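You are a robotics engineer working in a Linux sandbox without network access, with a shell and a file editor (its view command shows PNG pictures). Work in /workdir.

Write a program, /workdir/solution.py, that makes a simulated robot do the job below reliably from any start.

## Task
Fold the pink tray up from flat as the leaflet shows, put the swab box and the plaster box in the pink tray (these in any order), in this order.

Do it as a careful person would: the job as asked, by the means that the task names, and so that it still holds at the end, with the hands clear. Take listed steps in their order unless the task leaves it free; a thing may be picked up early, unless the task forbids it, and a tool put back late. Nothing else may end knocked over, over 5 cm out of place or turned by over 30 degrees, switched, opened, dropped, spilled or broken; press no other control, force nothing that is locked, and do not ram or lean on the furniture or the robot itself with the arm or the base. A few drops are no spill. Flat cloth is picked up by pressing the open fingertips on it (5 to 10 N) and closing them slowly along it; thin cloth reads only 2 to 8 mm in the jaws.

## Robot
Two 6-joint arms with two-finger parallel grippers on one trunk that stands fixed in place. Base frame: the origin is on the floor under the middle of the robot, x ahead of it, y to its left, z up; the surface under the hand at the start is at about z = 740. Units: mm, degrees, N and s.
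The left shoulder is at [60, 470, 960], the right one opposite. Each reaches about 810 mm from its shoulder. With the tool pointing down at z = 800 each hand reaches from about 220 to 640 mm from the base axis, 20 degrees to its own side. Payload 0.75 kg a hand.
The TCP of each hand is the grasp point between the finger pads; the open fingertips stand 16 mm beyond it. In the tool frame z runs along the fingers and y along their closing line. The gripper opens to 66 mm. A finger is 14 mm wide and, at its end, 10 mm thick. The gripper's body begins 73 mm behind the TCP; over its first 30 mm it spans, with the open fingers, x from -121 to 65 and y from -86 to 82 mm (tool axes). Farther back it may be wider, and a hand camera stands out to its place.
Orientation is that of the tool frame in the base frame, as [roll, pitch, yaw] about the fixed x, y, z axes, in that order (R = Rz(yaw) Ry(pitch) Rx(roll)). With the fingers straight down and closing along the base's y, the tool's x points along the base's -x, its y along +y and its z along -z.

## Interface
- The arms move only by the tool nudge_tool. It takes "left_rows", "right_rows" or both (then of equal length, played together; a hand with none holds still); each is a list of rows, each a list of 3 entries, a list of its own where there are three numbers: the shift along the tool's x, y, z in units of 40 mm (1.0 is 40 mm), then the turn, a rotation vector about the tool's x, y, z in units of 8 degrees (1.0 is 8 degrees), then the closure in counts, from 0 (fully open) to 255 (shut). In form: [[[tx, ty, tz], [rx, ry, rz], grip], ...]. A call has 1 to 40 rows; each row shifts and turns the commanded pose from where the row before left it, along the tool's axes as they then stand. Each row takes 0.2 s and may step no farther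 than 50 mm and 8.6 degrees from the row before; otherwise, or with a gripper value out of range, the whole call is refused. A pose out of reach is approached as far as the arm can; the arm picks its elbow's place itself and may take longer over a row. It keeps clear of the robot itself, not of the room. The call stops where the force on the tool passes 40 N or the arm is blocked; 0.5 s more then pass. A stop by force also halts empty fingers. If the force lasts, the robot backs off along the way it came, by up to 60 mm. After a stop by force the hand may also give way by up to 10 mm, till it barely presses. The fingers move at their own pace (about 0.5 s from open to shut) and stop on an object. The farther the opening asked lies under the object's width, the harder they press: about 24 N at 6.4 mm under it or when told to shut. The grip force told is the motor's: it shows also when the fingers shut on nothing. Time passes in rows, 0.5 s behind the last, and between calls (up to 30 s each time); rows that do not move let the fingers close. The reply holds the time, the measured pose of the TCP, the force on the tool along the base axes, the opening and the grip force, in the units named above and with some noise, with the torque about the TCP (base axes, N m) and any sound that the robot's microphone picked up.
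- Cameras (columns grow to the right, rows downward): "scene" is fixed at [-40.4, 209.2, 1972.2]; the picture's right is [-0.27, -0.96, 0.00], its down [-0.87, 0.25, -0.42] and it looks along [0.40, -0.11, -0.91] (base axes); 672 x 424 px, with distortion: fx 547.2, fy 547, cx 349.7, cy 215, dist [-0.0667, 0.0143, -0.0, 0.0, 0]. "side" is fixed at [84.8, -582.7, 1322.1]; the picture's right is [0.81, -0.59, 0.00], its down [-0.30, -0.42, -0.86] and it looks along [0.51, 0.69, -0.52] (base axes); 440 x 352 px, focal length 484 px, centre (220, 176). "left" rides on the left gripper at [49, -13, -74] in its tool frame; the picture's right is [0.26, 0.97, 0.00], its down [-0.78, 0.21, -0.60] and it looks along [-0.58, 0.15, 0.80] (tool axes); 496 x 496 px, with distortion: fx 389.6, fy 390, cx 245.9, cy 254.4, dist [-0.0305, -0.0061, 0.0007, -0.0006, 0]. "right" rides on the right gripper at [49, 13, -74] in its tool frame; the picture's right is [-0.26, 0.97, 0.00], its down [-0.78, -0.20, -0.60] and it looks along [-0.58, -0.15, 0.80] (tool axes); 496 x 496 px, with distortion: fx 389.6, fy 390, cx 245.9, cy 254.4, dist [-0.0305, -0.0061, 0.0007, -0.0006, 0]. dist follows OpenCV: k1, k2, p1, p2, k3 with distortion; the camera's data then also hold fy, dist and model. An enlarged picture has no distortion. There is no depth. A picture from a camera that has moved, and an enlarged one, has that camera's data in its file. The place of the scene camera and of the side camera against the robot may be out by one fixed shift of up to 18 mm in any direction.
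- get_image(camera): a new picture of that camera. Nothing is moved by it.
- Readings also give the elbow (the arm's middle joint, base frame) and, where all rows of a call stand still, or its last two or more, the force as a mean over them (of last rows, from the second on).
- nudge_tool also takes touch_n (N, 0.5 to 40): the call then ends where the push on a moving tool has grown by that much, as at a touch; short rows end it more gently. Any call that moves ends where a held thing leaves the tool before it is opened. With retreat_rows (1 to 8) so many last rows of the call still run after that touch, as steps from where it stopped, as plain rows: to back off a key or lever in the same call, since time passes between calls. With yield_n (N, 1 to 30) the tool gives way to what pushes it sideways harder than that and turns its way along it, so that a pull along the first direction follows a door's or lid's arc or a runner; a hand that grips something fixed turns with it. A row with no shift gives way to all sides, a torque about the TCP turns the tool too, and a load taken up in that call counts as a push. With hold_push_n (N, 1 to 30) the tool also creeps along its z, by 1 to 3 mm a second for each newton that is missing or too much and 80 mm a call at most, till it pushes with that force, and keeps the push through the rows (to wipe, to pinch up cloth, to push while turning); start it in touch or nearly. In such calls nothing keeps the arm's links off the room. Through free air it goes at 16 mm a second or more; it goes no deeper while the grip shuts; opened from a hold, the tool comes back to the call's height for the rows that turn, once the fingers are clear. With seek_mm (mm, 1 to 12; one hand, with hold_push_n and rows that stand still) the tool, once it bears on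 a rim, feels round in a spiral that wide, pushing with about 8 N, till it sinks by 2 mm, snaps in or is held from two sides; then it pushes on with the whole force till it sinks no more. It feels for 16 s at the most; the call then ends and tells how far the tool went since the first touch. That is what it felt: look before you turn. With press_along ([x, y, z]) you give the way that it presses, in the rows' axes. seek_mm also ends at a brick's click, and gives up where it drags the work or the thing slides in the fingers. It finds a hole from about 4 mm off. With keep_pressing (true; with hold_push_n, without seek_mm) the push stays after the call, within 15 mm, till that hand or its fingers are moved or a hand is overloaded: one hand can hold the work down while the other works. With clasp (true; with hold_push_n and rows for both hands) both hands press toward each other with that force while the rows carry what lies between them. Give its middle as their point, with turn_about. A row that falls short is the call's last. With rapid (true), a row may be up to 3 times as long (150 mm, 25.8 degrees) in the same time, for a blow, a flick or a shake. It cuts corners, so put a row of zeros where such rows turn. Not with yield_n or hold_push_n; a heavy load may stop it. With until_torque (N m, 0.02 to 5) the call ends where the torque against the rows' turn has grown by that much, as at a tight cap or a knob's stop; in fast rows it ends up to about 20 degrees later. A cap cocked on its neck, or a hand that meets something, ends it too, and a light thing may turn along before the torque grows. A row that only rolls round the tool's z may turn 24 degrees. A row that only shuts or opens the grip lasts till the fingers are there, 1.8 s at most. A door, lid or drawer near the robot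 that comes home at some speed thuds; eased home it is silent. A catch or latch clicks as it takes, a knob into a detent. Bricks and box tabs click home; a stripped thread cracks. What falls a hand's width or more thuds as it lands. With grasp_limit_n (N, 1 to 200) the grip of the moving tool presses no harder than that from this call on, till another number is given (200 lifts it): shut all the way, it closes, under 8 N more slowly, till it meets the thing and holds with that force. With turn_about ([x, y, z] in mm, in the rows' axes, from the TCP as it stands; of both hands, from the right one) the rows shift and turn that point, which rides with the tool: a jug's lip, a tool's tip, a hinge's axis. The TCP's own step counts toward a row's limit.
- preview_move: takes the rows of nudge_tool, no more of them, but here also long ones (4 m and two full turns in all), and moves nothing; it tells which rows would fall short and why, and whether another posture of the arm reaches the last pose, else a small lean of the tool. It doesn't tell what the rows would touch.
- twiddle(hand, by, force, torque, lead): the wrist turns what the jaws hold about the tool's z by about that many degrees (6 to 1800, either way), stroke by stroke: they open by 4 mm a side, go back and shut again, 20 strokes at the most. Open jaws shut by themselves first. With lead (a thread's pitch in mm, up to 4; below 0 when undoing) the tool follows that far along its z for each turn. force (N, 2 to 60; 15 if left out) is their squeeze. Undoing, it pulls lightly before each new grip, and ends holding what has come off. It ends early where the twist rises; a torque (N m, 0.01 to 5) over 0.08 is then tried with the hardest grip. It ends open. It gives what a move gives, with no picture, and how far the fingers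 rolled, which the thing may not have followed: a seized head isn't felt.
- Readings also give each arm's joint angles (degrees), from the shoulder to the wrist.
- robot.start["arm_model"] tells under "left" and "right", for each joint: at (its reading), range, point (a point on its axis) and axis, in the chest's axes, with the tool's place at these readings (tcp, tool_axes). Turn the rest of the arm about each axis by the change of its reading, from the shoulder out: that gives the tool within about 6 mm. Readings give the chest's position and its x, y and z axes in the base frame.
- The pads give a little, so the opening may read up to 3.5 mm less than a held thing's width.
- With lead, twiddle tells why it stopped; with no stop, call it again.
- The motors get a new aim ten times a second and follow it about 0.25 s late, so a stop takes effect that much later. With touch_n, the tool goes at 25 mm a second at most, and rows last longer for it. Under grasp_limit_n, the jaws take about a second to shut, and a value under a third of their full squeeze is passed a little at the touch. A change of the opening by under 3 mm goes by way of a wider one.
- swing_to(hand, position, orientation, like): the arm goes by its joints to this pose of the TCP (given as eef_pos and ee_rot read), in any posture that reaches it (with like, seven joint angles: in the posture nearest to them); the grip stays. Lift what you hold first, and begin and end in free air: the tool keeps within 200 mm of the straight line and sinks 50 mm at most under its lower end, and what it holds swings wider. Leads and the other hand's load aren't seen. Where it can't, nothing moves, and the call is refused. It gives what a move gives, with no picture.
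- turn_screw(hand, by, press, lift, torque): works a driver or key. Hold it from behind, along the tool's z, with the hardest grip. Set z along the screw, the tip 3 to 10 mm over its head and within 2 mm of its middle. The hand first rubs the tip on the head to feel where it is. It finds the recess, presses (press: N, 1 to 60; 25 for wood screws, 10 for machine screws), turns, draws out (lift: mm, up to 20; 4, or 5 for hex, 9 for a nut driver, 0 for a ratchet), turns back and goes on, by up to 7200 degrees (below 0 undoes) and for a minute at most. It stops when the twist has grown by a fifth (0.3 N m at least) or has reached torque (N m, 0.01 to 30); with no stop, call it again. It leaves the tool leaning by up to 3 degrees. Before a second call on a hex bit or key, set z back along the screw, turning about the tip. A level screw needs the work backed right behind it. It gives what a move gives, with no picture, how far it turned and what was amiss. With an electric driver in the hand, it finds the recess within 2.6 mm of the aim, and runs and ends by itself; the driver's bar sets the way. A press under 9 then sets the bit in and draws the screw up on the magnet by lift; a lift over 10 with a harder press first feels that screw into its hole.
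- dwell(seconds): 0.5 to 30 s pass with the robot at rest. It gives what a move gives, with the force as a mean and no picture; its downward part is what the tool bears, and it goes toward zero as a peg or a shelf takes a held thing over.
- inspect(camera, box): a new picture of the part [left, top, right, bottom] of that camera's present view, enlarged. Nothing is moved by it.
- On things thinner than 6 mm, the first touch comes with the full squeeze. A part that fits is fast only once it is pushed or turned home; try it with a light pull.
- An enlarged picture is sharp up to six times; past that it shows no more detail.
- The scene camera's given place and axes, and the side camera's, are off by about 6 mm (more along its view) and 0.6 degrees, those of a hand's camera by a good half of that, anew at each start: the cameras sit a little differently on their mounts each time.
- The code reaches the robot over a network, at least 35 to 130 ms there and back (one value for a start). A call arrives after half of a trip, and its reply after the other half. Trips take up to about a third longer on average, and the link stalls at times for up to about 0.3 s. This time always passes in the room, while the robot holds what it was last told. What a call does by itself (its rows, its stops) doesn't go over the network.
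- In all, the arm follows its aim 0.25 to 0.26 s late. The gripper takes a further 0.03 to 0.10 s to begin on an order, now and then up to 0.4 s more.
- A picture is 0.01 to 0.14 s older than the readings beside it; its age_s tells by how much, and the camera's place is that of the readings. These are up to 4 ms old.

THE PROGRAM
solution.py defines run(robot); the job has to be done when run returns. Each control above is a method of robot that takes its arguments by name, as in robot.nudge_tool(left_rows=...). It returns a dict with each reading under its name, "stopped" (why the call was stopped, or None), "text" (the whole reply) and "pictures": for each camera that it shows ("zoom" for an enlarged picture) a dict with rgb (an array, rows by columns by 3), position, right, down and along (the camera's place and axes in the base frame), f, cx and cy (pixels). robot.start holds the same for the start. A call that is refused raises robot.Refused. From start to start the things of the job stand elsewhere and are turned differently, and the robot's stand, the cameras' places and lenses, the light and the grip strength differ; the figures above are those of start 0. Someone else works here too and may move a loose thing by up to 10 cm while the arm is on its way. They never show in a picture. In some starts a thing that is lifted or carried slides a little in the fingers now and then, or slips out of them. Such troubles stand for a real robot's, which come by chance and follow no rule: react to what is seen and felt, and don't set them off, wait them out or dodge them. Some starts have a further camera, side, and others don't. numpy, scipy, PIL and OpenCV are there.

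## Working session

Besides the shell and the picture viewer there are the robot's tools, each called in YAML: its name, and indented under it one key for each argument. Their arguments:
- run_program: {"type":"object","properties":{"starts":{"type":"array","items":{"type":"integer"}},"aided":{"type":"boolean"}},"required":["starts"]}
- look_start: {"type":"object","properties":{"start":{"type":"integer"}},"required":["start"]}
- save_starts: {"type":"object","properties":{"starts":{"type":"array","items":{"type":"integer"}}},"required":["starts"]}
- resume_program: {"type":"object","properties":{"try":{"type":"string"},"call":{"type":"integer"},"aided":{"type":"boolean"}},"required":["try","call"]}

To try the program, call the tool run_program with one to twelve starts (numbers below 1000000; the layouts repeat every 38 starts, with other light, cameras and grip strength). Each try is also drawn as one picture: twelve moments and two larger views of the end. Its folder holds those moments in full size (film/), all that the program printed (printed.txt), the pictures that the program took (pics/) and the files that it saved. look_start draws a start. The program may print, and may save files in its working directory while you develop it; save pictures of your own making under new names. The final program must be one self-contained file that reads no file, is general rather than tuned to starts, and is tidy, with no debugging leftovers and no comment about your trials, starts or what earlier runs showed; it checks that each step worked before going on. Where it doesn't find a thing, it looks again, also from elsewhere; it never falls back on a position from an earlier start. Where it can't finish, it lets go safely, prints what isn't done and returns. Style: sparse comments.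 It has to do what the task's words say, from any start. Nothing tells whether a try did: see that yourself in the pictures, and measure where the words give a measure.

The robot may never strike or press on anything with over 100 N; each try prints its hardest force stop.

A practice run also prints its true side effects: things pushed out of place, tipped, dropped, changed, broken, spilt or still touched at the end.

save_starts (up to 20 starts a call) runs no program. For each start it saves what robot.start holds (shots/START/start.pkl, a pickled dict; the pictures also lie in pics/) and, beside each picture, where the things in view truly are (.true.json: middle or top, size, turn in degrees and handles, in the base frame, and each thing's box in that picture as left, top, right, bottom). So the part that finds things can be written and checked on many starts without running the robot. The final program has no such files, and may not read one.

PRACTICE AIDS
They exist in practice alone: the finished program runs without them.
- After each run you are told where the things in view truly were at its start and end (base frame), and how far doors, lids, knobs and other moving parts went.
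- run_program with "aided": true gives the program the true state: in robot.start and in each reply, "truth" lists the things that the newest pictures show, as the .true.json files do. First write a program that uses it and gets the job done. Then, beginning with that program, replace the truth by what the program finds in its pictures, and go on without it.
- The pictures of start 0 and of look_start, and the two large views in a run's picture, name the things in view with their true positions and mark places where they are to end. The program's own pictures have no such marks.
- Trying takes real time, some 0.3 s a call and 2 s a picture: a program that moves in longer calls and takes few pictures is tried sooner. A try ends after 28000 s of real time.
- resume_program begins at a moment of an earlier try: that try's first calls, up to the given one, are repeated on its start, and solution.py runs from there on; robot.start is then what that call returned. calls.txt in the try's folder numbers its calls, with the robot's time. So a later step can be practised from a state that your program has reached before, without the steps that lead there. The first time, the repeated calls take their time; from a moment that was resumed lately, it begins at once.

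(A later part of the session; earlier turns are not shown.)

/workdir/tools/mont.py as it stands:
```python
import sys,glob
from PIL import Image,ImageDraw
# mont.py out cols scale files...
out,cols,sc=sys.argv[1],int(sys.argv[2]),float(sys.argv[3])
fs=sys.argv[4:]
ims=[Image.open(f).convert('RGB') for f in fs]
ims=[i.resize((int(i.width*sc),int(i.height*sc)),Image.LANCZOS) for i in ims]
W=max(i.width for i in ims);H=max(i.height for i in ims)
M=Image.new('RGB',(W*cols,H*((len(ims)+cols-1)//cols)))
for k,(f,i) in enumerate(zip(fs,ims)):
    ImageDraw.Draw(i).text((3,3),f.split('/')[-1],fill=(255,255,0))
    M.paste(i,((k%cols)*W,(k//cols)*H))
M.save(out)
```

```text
truly, at the start (base frame, mm): pink tray middle [382.0, 10.0, 741.0], turned -110.0 degrees; swab box middle [553.0, 126.0, 759.0], turned 99.0 degrees; pink tray inside top [386.0, 8.0, 742.0], turned -110.0 degrees; plaster box middle [550.0, -156.0, 758.0], turned 138.0 degrees; pink tray left inner wall middle [438.0, 165.0, 741.0], turned to 0.0 degrees (shut 90.0, open 0.0); pink tray left wall top middle [430.0, 141.0, 741.0], turned to 0.0 degrees (shut 90.0, open 0.0); pink tray left outer wall middle [421.0, 117.0, 741.0], turned to 0.0 degrees (shut 90.0, open 0.0); pink tray left front ear middle [343.0, 146.0, 741.0], turned to 0.0 degrees (shut 90.0, open 0.0); sale burst middle [480.0, 425.0, 812.0], turned -90.0 degrees; pink tray left back ear middle [499.0, 89.0, 741.0], turned to -0.0 degrees (shut 90.0, open 0.0); pink tray right inner wall middle [326.0, -146.0, 741.0], turned to 0.0 degrees (shut 90.0, open 0.0); pink tray right wall top middle [334.0, -122.0, 741.0], turned to 0.0 degrees (shut 90.0, open 0.0); pink tray right outer wall middle [343.0, -98.0, 741.0], turned to 0.0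 degrees (shut 90.0, open 0.0); pink tray right front ear middle [265.0, -70.0, 741.0], turned to 0.0 degrees (shut 90.0, open 0.0); pink tray front wall middle [302.0, 38.0, 741.0], turned to -0.0 degrees (shut 90.0, open 0.0); pink tray right back ear middle [421.0, -127.0, 741.0], turned to 0.0 degrees (shut 90.0, open 0.0)
truly, at the end (base frame, mm): pink tray middle [397.0, 52.0, 741.0], turned -92.0 degrees; swab box middle [400.0, 89.0, 760.0], turned 88.0 degrees; pink tray inside top [401.0, 52.0, 742.0], turned -92.0 degrees; plaster box middle [398.0, 15.0, 760.0], turned 89.0 degrees; yellow lane ticket middle [287.0, -402.0, 766.0], turned -90.0 degrees; figure two tile middle [287.0, 452.0, 776.0], turned -90.0 degrees; black lane ticket middle [287.0, -478.0, 766.0], turned -90.0 degrees; yellow travel pack middle [422.0, -435.0, 776.0], turned -85.0 degrees; figure seven tile middle [287.0, 519.0, 776.0], turned -90.0 degrees; black travel pack middle [427.0, -320.0, 776.0], turned 94.0 degrees; sale burst middle [480.0, 425.0, 812.0], turned -90.0 degrees; figure zero tile middle [287.0, 587.0, 776.0], turned -90.0 degrees; blue travel pack middle [527.0, -435.0, 776.0], turned -94.0 degrees; white travel pack middle [532.0, -320.0, 776.0], turned -87.0 degrees; figure rail middle [392.0, 620.0, 759.0], turned -88.0 degrees; pink tray left wall top middle [400.0, 141.0, 788.0], turned to 87.7 degrees (shut 90.0, open 0.0)
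truly, parts that move: pink tray left inner wall turns from 90 (shut) to 0 (open) degrees: 0 at the start, -1.6 to 108.1 on the way, 91.9 at the end; pink tray left wall top turns from 90 (shut) to 0 (open) degrees: 0 at the start, 0 to 104.7 on the way, 87.7 at the end; pink tray left outer wall turns from 90 (shut) to 0 (open) degrees: 0 at the start, 0 to 90.6 on the way, 89.4 at the end; pink tray left front ear turns from 90 (shut) to 0 (open) degrees: 0 at the start, -74.6 to 170.8 on the way, 89.5 at the end; pink tray left back ear turns from 90 (shut) to 0 (open) degrees: -0 at the start, -73.2 to 169.2 on the way, 89.5 at the end; pink tray right inner wall turns from 90 (shut) to 0 (open) degrees: 0 at the start, -0.1 to 106.6 on the way, 92.3 at the end; pink tray right wall top turns from 90 (shut) to 0 (open) degrees: 0 at the start, 0 to 103.5 on the way, 88.1 at the end; pink tray right outer wall turns from 90 (shut) to 0 (open) degrees: 0 at the start, 0 to 90.5 on the way, 89.4 at the end
pack: the plaster box is not where it was
The tray is folded and holds both boxes.

start 1090: the program ran to its end; ended at 1000 s after 383 calls; force stops 0; side effects: none; picture: runs/073_start1090/film.png
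truly, at the start (base frame, mm): pink tray middle [367.0, 108.0, 741.0], turned -53.0 degrees; swab box middle [545.0, 124.0, 758.0], turned -59.0 degrees; pink tray inside top [370.0, 111.0, 742.0], turned -53.0 degrees; plaster box middle [507.0, -159.0, 758.0], turned -20.0 degrees; pink tray left outer wall middle [298.0, 200.0, 741.0], turned to 0.0 degrees (shut 90.0, open 0.0); pink tray left wall top middle [282.0, 221.0, 741.0], turned to 0.0 degrees (shut 90.0, open 0.0); pink tray left front ear middle [231.0, 150.0, 741.0], turned to 0.0 degrees (shut 90.0, open 0.0); pink tray left inner wall middle [267.0, 241.0, 741.0], turned to 0.0 degrees (shut 90.0, open 0.0); pink tray front wall middle [299.0, 58.0, 741.0], turned to 0.0 degrees (shut 90.0, open 0.0); pink tray left back ear middle [364.0, 250.0, 741.0], turned to 0.0 degrees (shut 90.0, open 0.0); pink tray back wall middle [434.0, 159.0, 741.0], turned to -0.0 degrees (shut 90.0, open 0.0); pink tray right front ear middle [369.0, -33.0, 741.0], turned to 0.0 degrees (shut 90.0, open 0.0); pink tray right outer wall middle [435.0, 17.0, 741.0], turned to 0.0 degrees (shut 90.0, open 0.0); pink tray right back ear middle [502.0, 66.0, 741.0], turned to 0.0 degrees (shut 90.0, open 0.0); pink tray right wall top middle [451.0, -4.0, 741.0], turned to 0.0 degrees (shut 90.0, open 0.0); sale burst middle [480.0, 425.0, 812.0], turned -90.0 degrees
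truly, at the end (base frame, mm): pink tray middle [401.0, 47.0, 741.0], turned -93.0 degrees; swab box middle [404.0, 86.0, 760.0], turned -94.0 degrees; pink tray inside top [405.0, 47.0, 742.0], turned -93.0 degrees; plaster box middle [399.0, 13.0, 760.0], turned -93.0 degrees; yellow lane ticket middle [287.0, -402.0, 766.0], turned -90.0 degrees; figure two tile middle [287.0, 452.0, 776.0], turned -90.0 degrees; black lane ticket middle [287.0, -478.0, 766.0], turned -90.0 degrees; figure seven tile middle [287.0, 519.0, 776.0], turned -90.0 degrees; yellow travel pack middle [422.0, -435.0, 776.0], turned -85.0 degrees; sale burst middle [480.0, 425.0, 812.0], turned -90.0 degrees; black travel pack middle [427.0, -320.0, 776.0], turned 94.0 degrees; figure zero tile middle [287.0, 587.0, 776.0], turned -90.0 degrees; blue travel pack middle [527.0, -435.0, 776.0], turned -94.0 degrees; pink tray left front ear middle [370.0, 137.0, 764.0], turned to 89.5 degrees (shut 90.0, open 0.0); pink tray left wall top middle [406.0, 136.0, 788.0], turned to 88.0 degrees (shut 90.0, open 0.0); white travel pack middle [532.0, -320.0, 776.0], turned -87.0 degrees
truly, parts that move: pink tray left outer wall turns from 90 (shut) to 0 (open) degrees: 0 at the start, 0 to 90.6 on the way, 89.4 at the end; pink tray left wall top turns from 90 (shut) to 0 (open) degrees: 0 at the start, 0 to 104.5 on the way, 88 at the end; pink tray left front ear turns from 90 (shut) to 0 (open) degrees: 0 at the start, -74.9 to 169 on the way, 89.5 at the end; pink tray left inner wall turns from 90 (shut) to 0 (open) degrees: 0 at the start, -1.3 to 107.2 on the way, 91.6 at the end; pink tray front wall turns from 90 (shut) to 0 (open) degrees: 0 at the start, 0 to 163.3 on the way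, 87.9 at the end; pink tray left back ear turns from 90 (shut) to 0 (open) degrees: 0 at the start, -72.7 to 170 on the way, 89.5 at the end; pink tray back wall turns from 90 (shut) to 0 (open) degrees: -0 at the start, -0 to 162.3 on the way, 87.7 at the end; pink tray right front ear turns from 90 (shut) to 0 (open) degrees: 0 at the start, -74.9 to 161.3 on the way, 89.5 at the end
slide_box: the fingers do not feel what they should press on
The tray is folded and holds both boxes.

start 1091: the program ran to its end; ended at 866 s after 323 calls; force stops 0; side effects: none; picture: runs/073_start1091/film.png
truly, at the start (base frame, mm): pink tray middle [382.0, 91.0, 741.0], turned -83.0 degrees; swab box middle [536.0, 254.0, 758.0], turned 89.0 degrees; pink tray inside top [386.0, 92.0, 742.0], turned -83.0 degrees; plaster box middle [570.0, 6.0, 758.0], turned -3.0 degrees; sale burst middle [480.0, 425.0, 812.0], turned -90.0 degrees; figure two tile middle [287.0, 452.0, 776.0], turned -90.0 degrees; black lane ticket middle [287.0, -478.0, 766.0], turned -90.0 degrees; yellow travel pack middle [422.0, -435.0, 776.0], turned -85.0 degrees; pink tray left inner wall middle [360.0, 256.0, 741.0], turned to 0.0 degrees (shut 90.0, open 0.0); pink tray left wall top middle [364.0, 230.0, 741.0], turned to 0.0 degrees (shut 90.0, open 0.0); figure seven tile middle [287.0, 519.0, 776.0], turned -90.0 degrees; pink tray left outer wall middle [367.0, 205.0, 741.0], turned to 0.0 degrees (shut 90.0, open 0.0); pink tray left back ear middle [449.0, 216.0, 741.0], turned to 0.0 degrees (shut 90.0, open 0.0); blue travel pack middle [527.0, -435.0, 776.0], turned -94.0 degrees; yellow lane ticket middle [287.0, -402.0, 766.0], turned -90.0 degrees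; pink tray left front ear middle [285.0, 195.0, 741.0], turned to 0.0 degrees (shut 90.0, open 0.0)
truly, at the end (base frame, mm): pink tray middle [388.0, 37.0, 741.0], turned -89.0 degrees; swab box middle [391.0, 80.0, 760.0], turned 90.0 degrees; pink tray inside top [392.0, 37.0, 742.0], turned -89.0 degrees; plaster box middle [394.0, 9.0, 760.0], turned -91.0 degrees; yellow lane ticket middle [287.0, -402.0, 766.0], turned -90.0 degrees; figure two tile middle [287.0, 452.0, 776.0], turned -90.0 degrees; black lane ticket middle [287.0, -478.0, 766.0], turned -90.0 degrees; figure seven tile middle [287.0, 519.0, 776.0], turned -90.0 degrees; yellow travel pack middle [422.0, -435.0, 776.0], turned -85.0 degrees; sale burst middle [480.0, 425.0, 812.0], turned -90.0 degrees; black travel pack middle [427.0, -320.0, 776.0], turned 94.0 degrees; figure zero tile middle [287.0, 587.0, 776.0], turned -90.0 degrees; blue travel pack middle [527.0, -435.0, 776.0], turned -94.0 degrees; white travel pack middle [532.0, -320.0, 776.0], turned -87.0 degrees; figure rail middle [392.0, 620.0, 759.0], turned -88.0 degrees; pink tray left wall top middle [386.0, 126.0, 788.0], turned to 88.2 degrees (shut 90.0, open 0.0)
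truly, parts that move: pink tray left inner wall turns from 90 (shut) to 0 (open) degrees: 0 at the start, -1.1 to 107.8 on the way, 91.4 at the end; pink tray left wall top turns from 90 (shut) to 0 (open) degrees: 0 at the start, 0 to 104.5 on the way, 88.2 at the end; pink tray left outer wall turns from 90 (shut) to 0 (open) degrees: 0 at the start, 0 to 90.6 on the way, 89.4 at the end; pink tray left back ear turns from 90 (shut) to 0 (open) degrees: 0 at the start, -72.8 to 169.1 on the way, 89.5 at the end; pink tray left front ear turns from 90 (shut) to 0 (open) degrees: 0 at the start, -73.4 to 171 on the way, 89.5 at the end; pink tray front wall turns from 90 (shut) to 0 (open) degrees: 0 at the start, 0 to 162.6 on the way, 86.7 at the end; pink tray back wall turns from 90 (shut) to 0 (open) degrees: -0 at the start, -0 to 162.3 on the way, 88 at the end; pink tray right outer wall turns from 90 (shut) to 0 (open) degrees: 0 at the start, -0.1 to 90.5 on the way, 89.4 at the end
The tray is folded and holds both boxes.

start 1093: the program ran to its end; ended at 1038 s after 395 calls; force stops 1, the hardest at 40 N; side effects: none; picture: runs/073_start1093/film.png
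truly, at the start (base frame, mm): pink tray middle [401.0, 109.0, 741.0], turned -109.0 degrees; swab box middle [558.0, 20.0, 758.0], turned -12.0 degrees; pink tray inside top [404.0, 108.0, 742.0], turned -109.0 degrees; plaster box middle [516.0, 282.0, 760.0], turned -180.0 degrees; pink tray right inner wall middle [346.0, -48.0, 741.0], turned to 0.0 degrees (shut 90.0, open 0.0); pink tray right wall top middle [355.0, -24.0, 741.0], turned to 0.0 degrees (shut 90.0, open 0.0); pink tray right outer wall middle [363.0, 1.0, 741.0], turned to 0.0 degrees (shut 90.0, open 0.0); pink tray left front ear middle [360.0, 245.0, 741.0], turned to -0.0 degrees (shut 90.0, open 0.0); pink tray right back ear middle [441.0, -27.0, 741.0], turned to 0.0 degrees (shut 90.0, open 0.0); pink tray right front ear middle [284.0, 28.0, 741.0], turned to -0.0 degrees (shut 90.0, open 0.0); sale burst middle [479.0, 425.0, 812.0], turned -90.0 degrees; pink tray left outer wall middle [438.0, 217.0, 741.0], turned to -0.0 degrees (shut 90.0, open 0.0); pink tray front wall middle [321.0, 137.0, 741.0], turned to -0.0 degrees (shut 90.0, open 0.0); pink tray left wall top middle [446.0, 242.0, 741.0], turned to -0.0 degrees (shut 90.0, open 0.0); pink tray left inner wall middle [455.0, 266.0, 741.0], turned to -0.0 degrees (shut 90.0, open 0.0); figure two tile middle [286.0, 453.0, 776.0], turned -90.0 degrees
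truly, at the end (base frame, mm): pink tray middle [405.0, 62.0, 741.0], turned -93.0 degrees; swab box middle [405.0, 31.0, 760.0], turned -93.0 degrees; pink tray inside top [409.0, 62.0, 742.0], turned -93.0 degrees; plaster box middle [410.0, 104.0, 760.0], turned -94.0 degrees; figure two tile middle [286.0, 453.0, 776.0], turned -90.0 degrees; yellow lane ticket middle [287.0, -402.0, 766.0], turned -90.0 degrees; black lane ticket middle [287.0, -477.0, 766.0], turned -90.0 degrees; figure seven tile middle [286.0, 520.0, 776.0], turned -90.0 degrees; yellow travel pack middle [422.0, -435.0, 776.0], turned -85.0 degrees; black travel pack middle [427.0, -320.0, 776.0], turned 94.0 degrees; sale burst middle [479.0, 425.0, 812.0], turned -90.0 degrees; blue travel pack middle [527.0, -435.0, 776.0], turned -94.0 degrees; white travel pack middle [532.0, -320.0, 776.0], turned -87.0 degrees; figure rail middle [392.0, 620.0, 759.0], turned -88.0 degrees; pink tray left front ear middle [374.0, 152.0, 764.0], turned to 89.5 degrees (shut 90.0, open 0.0); pink tray left wall top middle [410.0, 151.0, 788.0], turned to 87.4 degrees (shut 90.0, open 0.0)
truly, parts that move: pink tray right inner wall turns from 90 (shut) to 0 (open) degrees: 0 at the start, -0.1 to 107.3 on the way, 92.1 at the end; pink tray right wall top turns from 90 (shut) to 0 (open) degrees: 0 at the start, 0 to 101.9 on the way, 88.2 at the end; pink tray right outer wall turns from 90 (shut) to 0 (open) degrees: 0 at the start, 0 to 90.4 on the way, 89.4 at the end; pink tray left front ear turns from 90 (shut) to 0 (open) degrees: -0 at the start, -73.9 to 169.9 on the way, 89.5 at the end; pink tray right back ear turns from 90 (shut) to 0 (open) degrees: 0 at the start, -71.6 to 169.1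 on the way, 89.5 at the end; pink tray right front ear turns from 90 (shut) to 0 (open) degrees: -0 at the start, -73.9 to 160.1 on the way, 89.5 at the end; pink tray left outer wall turns from 90 (shut) to 0 (open) degrees: -0 at the start, -0.1 to 90.6 on the way, 89.4 at the end; pink tray front wall turns from 90 (shut) to 0 (open) degrees: -0 at the start, -0 to 162.8 on the way, 86.8 at the end
The tray is folded and holds both boxes.

start 1094: the program ran to its end; ended at 852 s after 320 calls; force stops 1, the hardest at 40 N; side effects: none; picture: runs/073_start1094/film.png
truly, at the start (base frame, mm): pink tray middle [363.0, 93.0, 741.0], turned -67.0 degrees; swab box middle [560.0, 295.0, 758.0], turned 131.0 degrees; pink tray inside top [366.0, 94.0, 742.0], turned -67.0 degrees; plaster box middle [458.0, -156.0, 758.0], turned 21.0 degrees; pink tray right front ear middle [332.0, -46.0, 741.0], turned to 0.0 degrees (shut 90.0, open 0.0); pink tray front wall middle [285.0, 59.0, 741.0], turned to 0.0 degrees (shut 90.0, open 0.0); sale burst middle [480.0, 425.0, 812.0], turned -90.0 degrees; pink tray left wall top middle [307.0, 222.0, 741.0], turned to 0.0 degrees (shut 90.0, open 0.0); pink tray left inner wall middle [297.0, 245.0, 741.0], turned to 0.0 degrees (shut 90.0, open 0.0); pink tray left outer wall middle [318.0, 198.0, 741.0], turned to 0.0 degrees (shut 90.0, open 0.0); pink tray right outer wall middle [408.0, -13.0, 741.0], turned to 0.0 degrees (shut 90.0, open 0.0); pink tray left back ear middle [394.0, 231.0, 741.0], turned to 0.0 degrees (shut 90.0, open 0.0); pink tray right wall top middle [418.0, -36.0, 741.0], turned to 0.0 degrees (shut 90.0, open 0.0); pink tray right inner wall middle [428.0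, -60.0, 741.0], turned to 0.0 degrees (shut 90.0, open 0.0); pink tray left front ear middle [241.0, 166.0, 741.0], turned to 0.0 degrees (shut 90.0, open 0.0); pink tray back wall middle [440.0, 126.0, 741.0], turned to -0.0 degrees (shut 90.0, open 0.0)
truly, at the end (base frame, mm): pink tray middle [391.0, 36.0, 741.0], turned -93.0 degrees; swab box middle [395.0, 72.0, 760.0], turned 87.0 degrees; pink tray inside top [395.0, 36.0, 742.0], turned -93.0 degrees; plaster box middle [388.0, -3.0, 760.0], turned -93.0 degrees; yellow lane ticket middle [287.0, -402.0, 766.0], turned -90.0 degrees; black lane ticket middle [287.0, -478.0, 766.0], turned -90.0 degrees; yellow travel pack middle [422.0, -435.0, 776.0], turned -85.0 degrees; sale burst middle [480.0, 425.0, 812.0], turned -90.0 degrees; black travel pack middle [427.0, -320.0, 776.0], turned 94.0 degrees; blue travel pack middle [527.0, -435.0, 776.0], turned -94.0 degrees; figure rail middle [392.0, 620.0, 759.0], turned -88.0 degrees; pink tray left front ear middle [361.0, 127.0, 764.0], turned to 89.5 degrees (shut 90.0, open 0.0); white travel pack middle [532.0, -320.0, 776.0], turned -87.0 degrees; pink tray left wall top middle [396.0, 125.0, 788.0], turned to 88.8 degrees (shut 90.0, open 0.0); pink tray left outer wall middle [396.0, 127.0, 765.0], turned to 89.4 degrees (shut 90.0, open 0.0); pink tray left inner wall middle [396.0, 122.0, 765.0], turned to 90.9 degrees (shut 90.0, open 0.0)
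truly, parts that move: pink tray right front ear turns from 90 (shut) to 0 (open) degrees: 0 at the start, -75.6 to 163.2 on the way, 89.5 at the end; pink tray front wall turns from 90 (shut) to 0 (open) degrees: 0 at the start, 0 to 163.5 on the way, 88.2 at the end; pink tray left wall top turns from 90 (shut) to 0 (open) degrees: 0 at the start, 0 to 104.3 on the way, 88.8 at the end; pink tray left inner wall turns from 90 (shut) to 0 (open) degrees: 0 at the start, -1.2 to 107.7 on the way, 90.9 at the end; pink tray left outer wall turns from 90 (shut) to 0 (open) degrees: 0 at the start, 0 to 90.6 on the way, 89.4 at the end; pink tray right outer wall turns from 90 (shut) to 0 (open) degrees: 0 at the start, 0 to 90.5 on the way, 89.4 at the end; pink tray left back ear turns from 90 (shut) to 0 (open) degrees: 0 at the start, -56.5 to 170.8 on the way, 89.5 at the end; pink tray right wall top turns from 90 (shut) to 0 (open) degrees: 0 at the start, 0 to 102.6 on the way, 88.5 at the end
The tray is folded and holds both boxes.

start 1096: the program ran to its end; ended at 982 s after 369 calls; force stops 0; side effects: none; picture: runs/073_start1096/film.png
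truly, at the start (base frame, mm): pink tray middle [401.0, 155.0, 741.0], turned -117.0 degrees; swab box middle [551.0, 65.0, 758.0], turned 0.0 degrees; pink tray inside top [404.0, 153.0, 742.0], turned -117.0 degrees; plaster box middle [506.0, -156.0, 758.0], turned 109.0 degrees; sale burst middle [480.0, 425.0, 812.0], turned -90.0 degrees; pink tray left front ear middle [378.0, 295.0, 741.0], turned to 0.0 degrees (shut 90.0, open 0.0); pink tray left wall top middle [463.0, 280.0, 741.0], turned to 0.0 degrees (shut 90.0, open 0.0); pink tray left inner wall middle [475.0, 303.0, 741.0], turned to 0.0 degrees (shut 90.0, open 0.0); pink tray left outer wall middle [452.0, 257.0, 741.0], turned to 0.0 degrees (shut 90.0, open 0.0); pink tray right inner wall middle [326.0, 7.0, 741.0], turned to 0.0 degrees (shut 90.0, open 0.0); pink tray right wall top middle [338.0, 29.0, 741.0], turned to 0.0 degrees (shut 90.0, open 0.0); figure two tile middle [287.0, 452.0, 776.0], turned -90.0 degrees; pink tray right back ear middle [423.0, 15.0, 741.0], turned to 0.0 degrees (shut 90.0, open 0.0); pink tray left back ear middle [526.0, 220.0, 741.0], turned to 0.0 degrees (shut 90.0, open 0.0); pink tray front wall middle [325.0, 193.0, 741.0], turned to 0.0 degrees (shut 90.0, open 0.0); pink tray right outer wall middle [349.0, 52.0, 741.0], turned to 0.0 degrees (shut 90.0, open 0.0)
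truly, at the end (base frame, mm): pink tray middle [403.0, 64.0, 741.0], turned -95.0 degrees; swab box middle [410.0, 95.0, 760.0], turned 87.0 degrees; pink tray inside top [407.0, 63.0, 742.0], turned -95.0 degrees; plaster box middle [403.0, 22.0, 760.0], turned -95.0 degrees; figure two tile middle [287.0, 452.0, 776.0], turned -90.0 degrees; yellow lane ticket middle [287.0, -402.0, 766.0], turned -90.0 degrees; black lane ticket middle [287.0, -478.0, 766.0], turned -90.0 degrees; figure seven tile middle [287.0, 519.0, 776.0], turned -90.0 degrees; yellow travel pack middle [422.0, -435.0, 776.0], turned -85.0 degrees; black travel pack middle [427.0, -320.0, 776.0], turned 94.0 degrees; sale burst middle [480.0, 425.0, 812.0], turned -90.0 degrees; figure zero tile middle [287.0, 587.0, 776.0], turned -90.0 degrees; blue travel pack middle [527.0, -435.0, 776.0], turned -94.0 degrees; figure rail middle [392.0, 620.0, 759.0], turned -88.0 degrees; white travel pack middle [532.0, -320.0, 776.0], turned -87.0 degrees; pink tray left front ear middle [376.0, 155.0, 764.0], turned to 89.5 degrees (shut 90.0, open 0.0)
truly, parts that move: pink tray left front ear turns from 90 (shut) to 0 (open) degrees: 0 at the start, -75.4 to 168.6 on the way, 89.5 at the end; pink tray left wall top turns from 90 (shut) to 0 (open) degrees: 0 at the start, 0 to 104.6 on the way, 87.9 at the end; pink tray left inner wall turns from 90 (shut) to 0 (open) degrees: 0 at the start, -0.2 to 108.8 on the way, 91.6 at the end; pink tray left outer wall turns from 90 (shut) to 0 (open) degrees: 0 at the start, 0 to 90.6 on the way, 89.4 at the end; pink tray right inner wall turns from 90 (shut) to 0 (open) degrees: 0 at the start, -0.9 to 108.6 on the way, 91.7 at the end; pink tray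 right wall top turns from 90 (shut) to 0 (open) degrees: 0 at the start, 0 to 102.1 on the way, 88.8 at the end; pink tray right back ear turns from 90 (shut) to 0 (open) degrees: 0 at the start, -72.2 to 167.4 on the way, 89.5 at the end; pink tray left back ear turns from 90 (shut) to 0 (open) degrees: 0 at the start, -72.2 to 172 on the way, 89.5 at the end
pack: the fingers missed the plaster box
The tray is folded and holds both boxes.

start 1097: the program ran to its end; ended at 921 s after 334 calls; force stops 0; side effects: none; picture: runs/073_start1097/film.png
truly, at the start (base frame, mm): pink tray middle [403.0, 104.0, 741.0], turned -97.0 degrees; swab box middle [553.0, 305.0, 758.0], turned -5.0 degrees; pink tray inside top [407.0, 104.0, 742.0], turned -97.0 degrees; plaster box middle [484.0, -65.0, 759.0], turned -176.0 degrees; pink tray right inner wall middle [382.0, -60.0, 741.0], turned to 0.0 degrees (shut 90.0, open 0.0); pink tray right wall top middle [385.0, -35.0, 741.0], turned to 0.0 degrees (shut 90.0, open 0.0); pink tray right outer wall middle [389.0, -9.0, 741.0], turned to 0.0 degrees (shut 90.0, open 0.0); pink tray right front ear middle [306.0, 1.0, 741.0], turned to 0.0 degrees (shut 90.0, open 0.0); black travel pack middle [427.0, -220.0, 776.0], turned 94.0 degrees; pink tray left inner wall middle [424.0, 268.0, 741.0], turned to -0.0 degrees (shut 90.0, open 0.0); pink tray right back ear middle [471.0, -21.0, 741.0], turned to -0.0 degrees (shut 90.0, open 0.0); pink tray left wall top middle [421.0, 243.0, 741.0], turned to -0.0 degrees (shut 90.0, open 0.0); pink tray left front ear middle [336.0, 229.0, 741.0], turned to 0.0 degrees (shut 90.0, open 0.0); pink tray left outer wall middle [418.0, 218.0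, 741.0], turned to 0.0 degrees (shut 90.0, open 0.0); sale burst middle [479.0, 525.0, 812.0], turned -90.0 degrees; white travel pack middle [532.0, -220.0, 776.0], turned -87.0 degrees
truly, at the end (base frame, mm): pink tray middle [403.0, 90.0, 741.0], turned -91.0 degrees; swab box middle [408.0, 137.0, 760.0], turned 88.0 degrees; pink tray inside top [407.0, 90.0, 742.0], turned -91.0 degrees; plaster box middle [403.0, 59.0, 760.0], turned 88.0 degrees; black lane ticket middle [287.0, -377.0, 766.0], turned -90.0 degrees; yellow lane ticket middle [287.0, -302.0, 766.0], turned -90.0 degrees; yellow travel pack middle [422.0, -335.0, 776.0], turned -85.0 degrees; sale burst middle [479.0, 525.0, 812.0], turned -90.0 degrees; black travel pack middle [427.0, -220.0, 776.0], turned 94.0 degrees; pink tray left wall top middle [405.0, 179.0, 788.0], turned to 87.8 degrees (shut 90.0, open 0.0); pink tray left front ear middle [369.0, 179.0, 764.0], turned to 89.5 degrees (shut 90.0, open 0.0); blue travel pack middle [527.0, -335.0, 776.0], turned -94.0 degrees; pink tray left outer wall middle [405.0, 181.0, 765.0], turned to 89.4 degrees (shut 90.0, open 0.0); pink tray left inner wall middle [404.0, 176.0, 765.0], turned to 91.8 degrees (shut 90.0, open 0.0); pink tray left back ear middle [440.0, 178.0, 764.0], turned to 89.5 degrees (shut 90.0, open 0.0); white travel pack middle [532.0, -220.0, 776.0], turned -87.0 degrees
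truly, parts that move: pink tray right inner wall turns from 90 (shut) to 0 (open) degrees: 0 at the start, -0.7 to 105.9 on the way, 92.2 at the end; pink tray right wall top turns from 90 (shut) to 0 (open) degrees: 0 at the start, 0 to 103.8 on the way, 88.2 at the end; pink tray right outer wall turns from 90 (shut) to 0 (open) degrees: 0 at the start, 0 to 90.5 on the way, 89.4 at the end; pink tray right front ear turns from 90 (shut) to 0 (open) degrees: 0 at the start, -74.9 to 169 on the way, 89.5 at the end; pink tray left inner wall turns from 90 (shut) to 0 (open) degrees: -0 at the start, -1.3 to 107.7 on the way, 91.8 at the end; pink tray right back ear turns from 90 (shut) to 0 (open) degrees: -0 at the start, -73.6 to 169.6 on the way, 89.5 at the end; pink tray left wall top turns from 90 (shut) to 0 (open) degrees: -0 at the start, -0 to 103.8 on the way, 87.8 at the end; pink tray left front ear turns from 90 (shut) to 0 (open) degrees: 0 at the start, -74.9 to 172 on the way, 89.5 at the end
The tray is folded and holds both boxes.

start 1098: the program ran to its end; ended at 949 s after 352 calls; force stops 1, the hardest at 40 N; side effects: none; picture: runs/073_start1098/film.png
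truly, at the start (base frame, mm): pink tray middle [354.0, -38.0, 741.0], turned 72.0 degrees; swab box middle [515.0, 249.0, 758.0], turned 131.0 degrees; pink tray inside top [350.0, -36.0, 742.0], turned 72.0 degrees; plaster box middle [562.0, 6.0, 758.0], turned 167.0 degrees; pink tray right inner wall middle [404.0, 120.0, 741.0], turned to 0.0 degrees (shut 90.0, open 0.0); pink tray right wall top middle [397.0, 96.0, 741.0], turned to 0.0 degrees (shut 90.0, open 0.0); pink tray right back ear middle [310.0, 97.0, 741.0], turned to 0.0 degrees (shut 90.0, open 0.0); pink tray right outer wall middle [389.0, 71.0, 741.0], turned to 0.0 degrees (shut 90.0, open 0.0); sale burst middle [480.0, 425.0, 812.0], turned -90.0 degrees; pink tray left back ear middle [239.0, -122.0, 741.0], turned to 0.0 degrees (shut 90.0, open 0.0); pink tray left outer wall middle [319.0, -147.0, 741.0], turned to 0.0 degrees (shut 90.0, open 0.0); pink tray back wall middle [273.0, -12.0, 741.0], turned to -0.0 degrees (shut 90.0, open 0.0); pink tray left wall top middle [311.0, -171.0, 741.0], turned to 0.0 degrees (shut 90.0, open 0.0); pink tray left inner wall middle [303.0, -195.0, 741.0], turned to 0.0 degrees (shut 90.0, open 0.0); pink tray right front ear middle [468.0, 47.0, 741.0], turned to 0.0 degrees (shut 90.0, open 0.0); pink tray left front ear middle [398.0, -173.0, 741.0], turned to 0.0 degrees (shut 90.0, open 0.0)
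truly, at the end (base frame, mm): pink tray middle [393.0, 51.0, 741.0], turned 87.0 degrees; swab box middle [395.0, 90.0, 760.0], turned 86.0 degrees; pink tray inside top [389.0, 51.0, 742.0], turned 87.0 degrees; plaster box middle [394.0, 14.0, 760.0], turned 87.0 degrees; yellow lane ticket middle [287.0, -402.0, 766.0], turned -90.0 degrees; black lane ticket middle [287.0, -478.0, 766.0], turned -90.0 degrees; figure seven tile middle [287.0, 519.0, 776.0], turned -90.0 degrees; yellow travel pack middle [422.0, -435.0, 776.0], turned -85.0 degrees; sale burst middle [480.0, 425.0, 812.0], turned -90.0 degrees; black travel pack middle [427.0, -320.0, 776.0], turned 94.0 degrees; figure zero tile middle [287.0, 587.0, 776.0], turned -90.0 degrees; blue travel pack middle [527.0, -435.0, 776.0], turned -94.0 degrees; white travel pack middle [532.0, -320.0, 776.0], turned -87.0 degrees; figure rail middle [392.0, 620.0, 759.0], turned -88.0 degrees; pink tray right wall top middle [397.0, 139.0, 788.0], turned to 87.4 degrees (shut 90.0, open 0.0); pink tray right back ear middle [362.0, 141.0, 764.0], turned to 89.5 degrees (shut 90.0, open 0.0)
truly, parts that move: pink tray right inner wall turns from 90 (shut) to 0 (open) degrees: 0 at the start, -1.4 to 107.6 on the way, 91.9 at the end; pink tray right wall top turns from 90 (shut) to 0 (open) degrees: 0 at the start, 0 to 103 on the way, 87.4 at the end; pink tray right back ear turns from 90 (shut) to 0 (open) degrees: 0 at the start, -74.4 to 171.5 on the way, 89.5 at the end; pink tray right outer wall turns from 90 (shut) to 0 (open) degrees: 0 at the start, 0 to 90.6 on the way, 89.4 at the end; pink tray left back ear turns from 90 (shut) to 0 (open) degrees: 0 at the start, -74.4 to 164.5 on the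 way, 89.5 at the end; pink tray left outer wall turns from 90 (shut) to 0 (open) degrees: 0 at the start, 0 to 90.6 on the way, 89.4 at the end; pink tray back wall turns from 90 (shut) to 0 (open) degrees: -0 at the start, -0 to 163 on the way, 87.5 at the end; pink tray left wall top turns from 90 (shut) to 0 (open) degrees: 0 at the start, 0 to 103.1 on the way, 89.2 at the end
The tray is folded and holds both boxes.

start 1099: the program ran to its end; ended at 920 s after 332 calls; force stops 2, the hardest at 40 N; side effects: none; picture: runs/073_start1099/film.png
truly, at the start (base frame, mm): pink tray middle [347.0, 49.0, 741.0], turned -86.0 degrees; swab box middle [551.0, 192.0, 758.0], turned -23.0 degrees; pink tray inside top [351.0, 49.0, 742.0], turned -86.0 degrees; plaster box middle [548.0, -106.0, 758.0], turned -126.0 degrees; figure zero tile middle [287.0, 587.0, 776.0], turned -90.0 degrees; figure rail middle [392.0, 620.0, 759.0], turned -88.0 degrees; figure seven tile middle [287.0, 519.0, 776.0], turned -90.0 degrees; black lane ticket middle [287.0, -478.0, 766.0], turned -90.0 degrees; sign foot middle [507.0, 620.0, 754.0], turned -90.0 degrees; yellow travel pack middle [422.0, -435.0, 776.0], turned -85.0 degrees; figure two tile middle [287.0, 452.0, 776.0], turned -90.0 degrees; yellow lane ticket middle [287.0, -402.0, 766.0], turned -90.0 degrees; blue travel pack middle [527.0, -435.0, 776.0], turned -94.0 degrees; sale burst middle [480.0, 425.0, 812.0], turned -90.0 degrees; black travel pack middle [427.0, -320.0, 776.0], turned 94.0 degrees
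truly, at the end (base frame, mm): pink tray middle [406.0, 58.0, 741.0], turned -90.0 degrees; swab box middle [405.0, 99.0, 760.0], turned -91.0 degrees; pink tray inside top [410.0, 58.0, 742.0], turned -90.0 degrees; plaster box middle [402.0, 18.0, 760.0], turned -90.0 degrees; figure two tile middle [287.0, 452.0, 776.0], turned -90.0 degrees; yellow lane ticket middle [287.0, -402.0, 766.0], turned -90.0 degrees; black lane ticket middle [287.0, -478.0, 766.0], turned -90.0 degrees; figure seven tile middle [287.0, 519.0, 776.0], turned -90.0 degrees; yellow travel pack middle [422.0, -435.0, 776.0], turned -85.0 degrees; black travel pack middle [427.0, -320.0, 776.0], turned 94.0 degrees; sale burst middle [480.0, 425.0, 812.0], turned -90.0 degrees; figure zero tile middle [287.0, 587.0, 776.0], turned -90.0 degrees; figure rail middle [392.0, 620.0, 759.0], turned -88.0 degrees; blue travel pack middle [527.0, -435.0, 776.0], turned -94.0 degrees; white travel pack middle [532.0, -320.0, 776.0], turned -87.0 degrees; pink tray left front ear middle [371.0, 147.0, 764.0], turned to 89.5 degrees (shut 90.0, open 0.0)
truly, parts that move: pink tray left inner wall turns from 90 (shut) to 0 (open) degrees: 0 at the start, -0.9 to 108.4 on the way, 91.4 at the end; pink tray left wall top turns from 90 (shut) to 0 (open) degrees: 0 at the start, -0.8 to 104.7 on the way, 88.3 at the end; pink tray left outer wall turns from 90 (shut) to 0 (open) degrees: 0 at the start, 0 to 90.6 on the way, 89.4 at the end; pink tray left front ear turns from 90 (shut) to 0 (open) degrees: 0 at the start, -75.2 to 171.8 on the way, 89.5 at the end; pink tray left back ear turns from 90 (shut) to 0 (open) degrees: 0 at the start, -73.8 to 171 on the way, 89.5 at the end; pink tray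 front wall turns from 90 (shut) to 0 (open) degrees: 0 at the start, 0 to 163.3 on the way, 87.9 at the end; pink tray back wall turns from 90 (shut) to 0 (open) degrees: -0 at the start, -0 to 162.7 on the way, 88 at the end; pink tray right outer wall turns from 90 (shut) to 0 (open) degrees: 0 at the start, 0 to 90.5 on the way, 89.4 at the end
lift_wall: a move was cut short (stopped in row 4 (right hand): the force on the tool passed its limit at 40 N (the readings are from after the stop); the commanded pose is now the measured one)
The tray is folded and holds both boxes.
```

```bash
cd /workdir; python tools/mont.py view/m.png 4 0.55 $(for s in 1083 1085 1086 1088 1090 1091 1093 1094 1096 1097 1098 1099; do ls runs/073_start$s/pics/*_zoom.png | tail -1; done); cmp solution.py runs/073_start1099/solution.py && cmp solution.py runs/072_start1065/solution.py && echo same; grep -n "^import\|^from\|open(\|truth\|spy\|pickle" solution.py; grep -n "#" solution.py | cut -c1-150; grep -n "print(" solution.py | cut -c1-130
```

```text
same
2:import itertools
3:import re
5:import cv2
6:import numpy as np
7:from scipy import ndimage
8:from scipy.spatial.transform import Rotation
79:# ---------------------------------------------------------------- arms
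306:# ---------------------------------------------------------------- shapes
323:# A tray is x, y, yaw and its hinges; ends are -1 (front) and 1 (back), sides -1 (left) and 1 (right).
332:# A box is x, y, yaw and its size as it lies; one that is perched on a wall of the tray counts as a tall one.
376:# ---------------------------------------------------------------- pictures
544:# An arm's errors: joint offsets, sag of the joints, shift of its foot, shift and turn of its camera.
588:# ---------------------------------------------------------------- looking
669:        # A hinge that lies flat is freed only by the scan after a stroke on it.
818:# ---------------------------------------------------------------- strokes
823:# Place and stance of a finger that pins the blank while a box is slid off it.
826:# A flap as it rolls over: outer wall, top, inner wall; the finger's reach along it, its lean and the jaws' slack.
1041:        # Too hard a push would crease the wrong hinge first.
1081:        # The finger sticks where it has met the card; the rest of the path has to suit that place.
1229:# ---------------------------------------------------------------- the job
1231:# Room on the table (least u, most u, most v) for the blank, its flaps and the finger that lifts the back wall.
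366:def footprint(box, margin=0):
772:        names = [name for name, box in self.boxes.items() if self.within(footprint(box, -4)).any()]
862:                print(f'Backing off: {trouble}')
1249:            print(f'{stroke.__name__}: {trouble}')
1278:        u, v = Frame(tray, self.lifter.side).local(footprint(box)).T[:2, :, None]
1296:            points = footprint(box, 4)
1449:        return box[5] < PERCHED and self.eyes.within(footprint(box), 8).all()
1456:        u = Frame(self.eyes.tray).local(footprint(self.eyes.boxes[other]))[:, 0]
1504:        print(f'Stopped because {trouble}.')
1508:            print(f'At the end {trouble}.')
1510:    print(f'Not done: {", ".join(to_do)}.' if to_do else 'The tray is folded and holds both boxes.')
```

View /workdir/view/m.png

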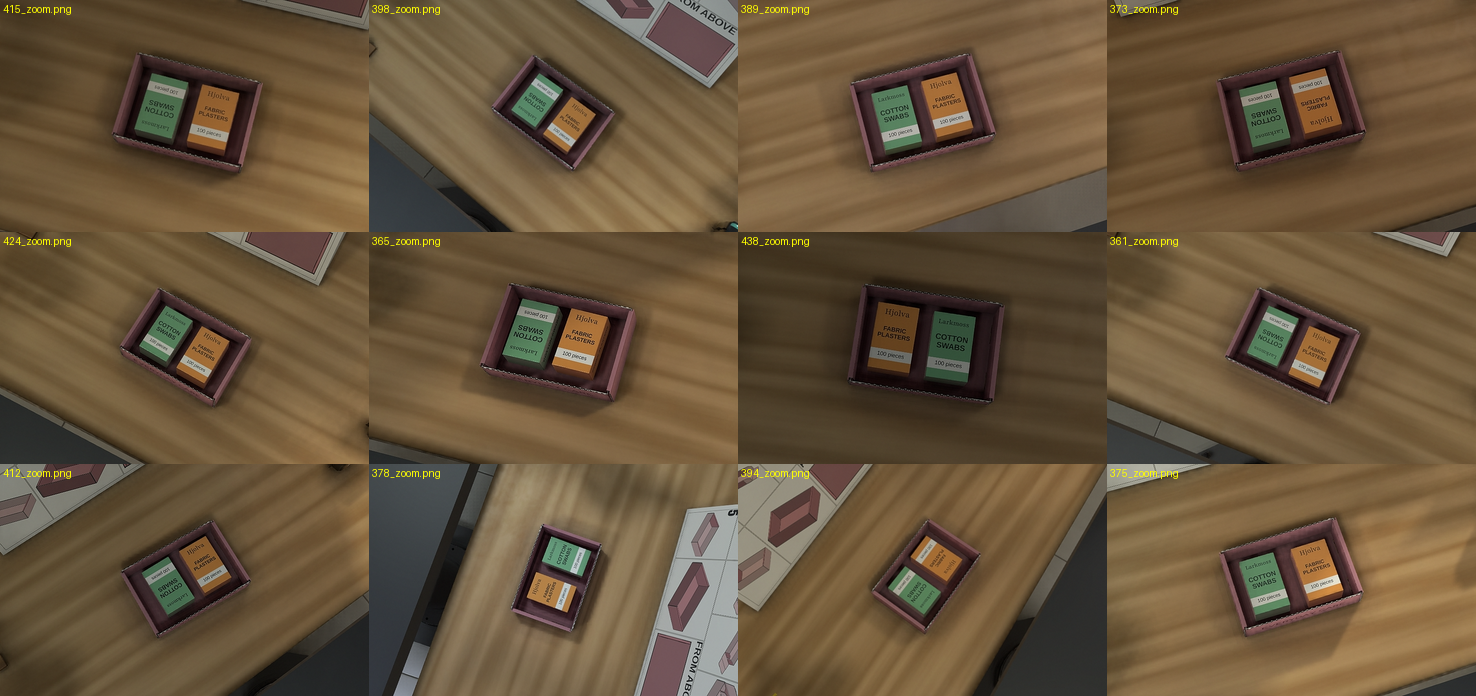

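```bash
cd /workdir && cmp solution.py state/final_072.py && echo identical && python3 -m py_compile solution.py && echo compiles && wc -l solution.py && grep -nE "open\(|pickle|np\.load|imread|imwrite|truth" solution.py | head
```

```text
identical
compiles
1510 solution.py
```

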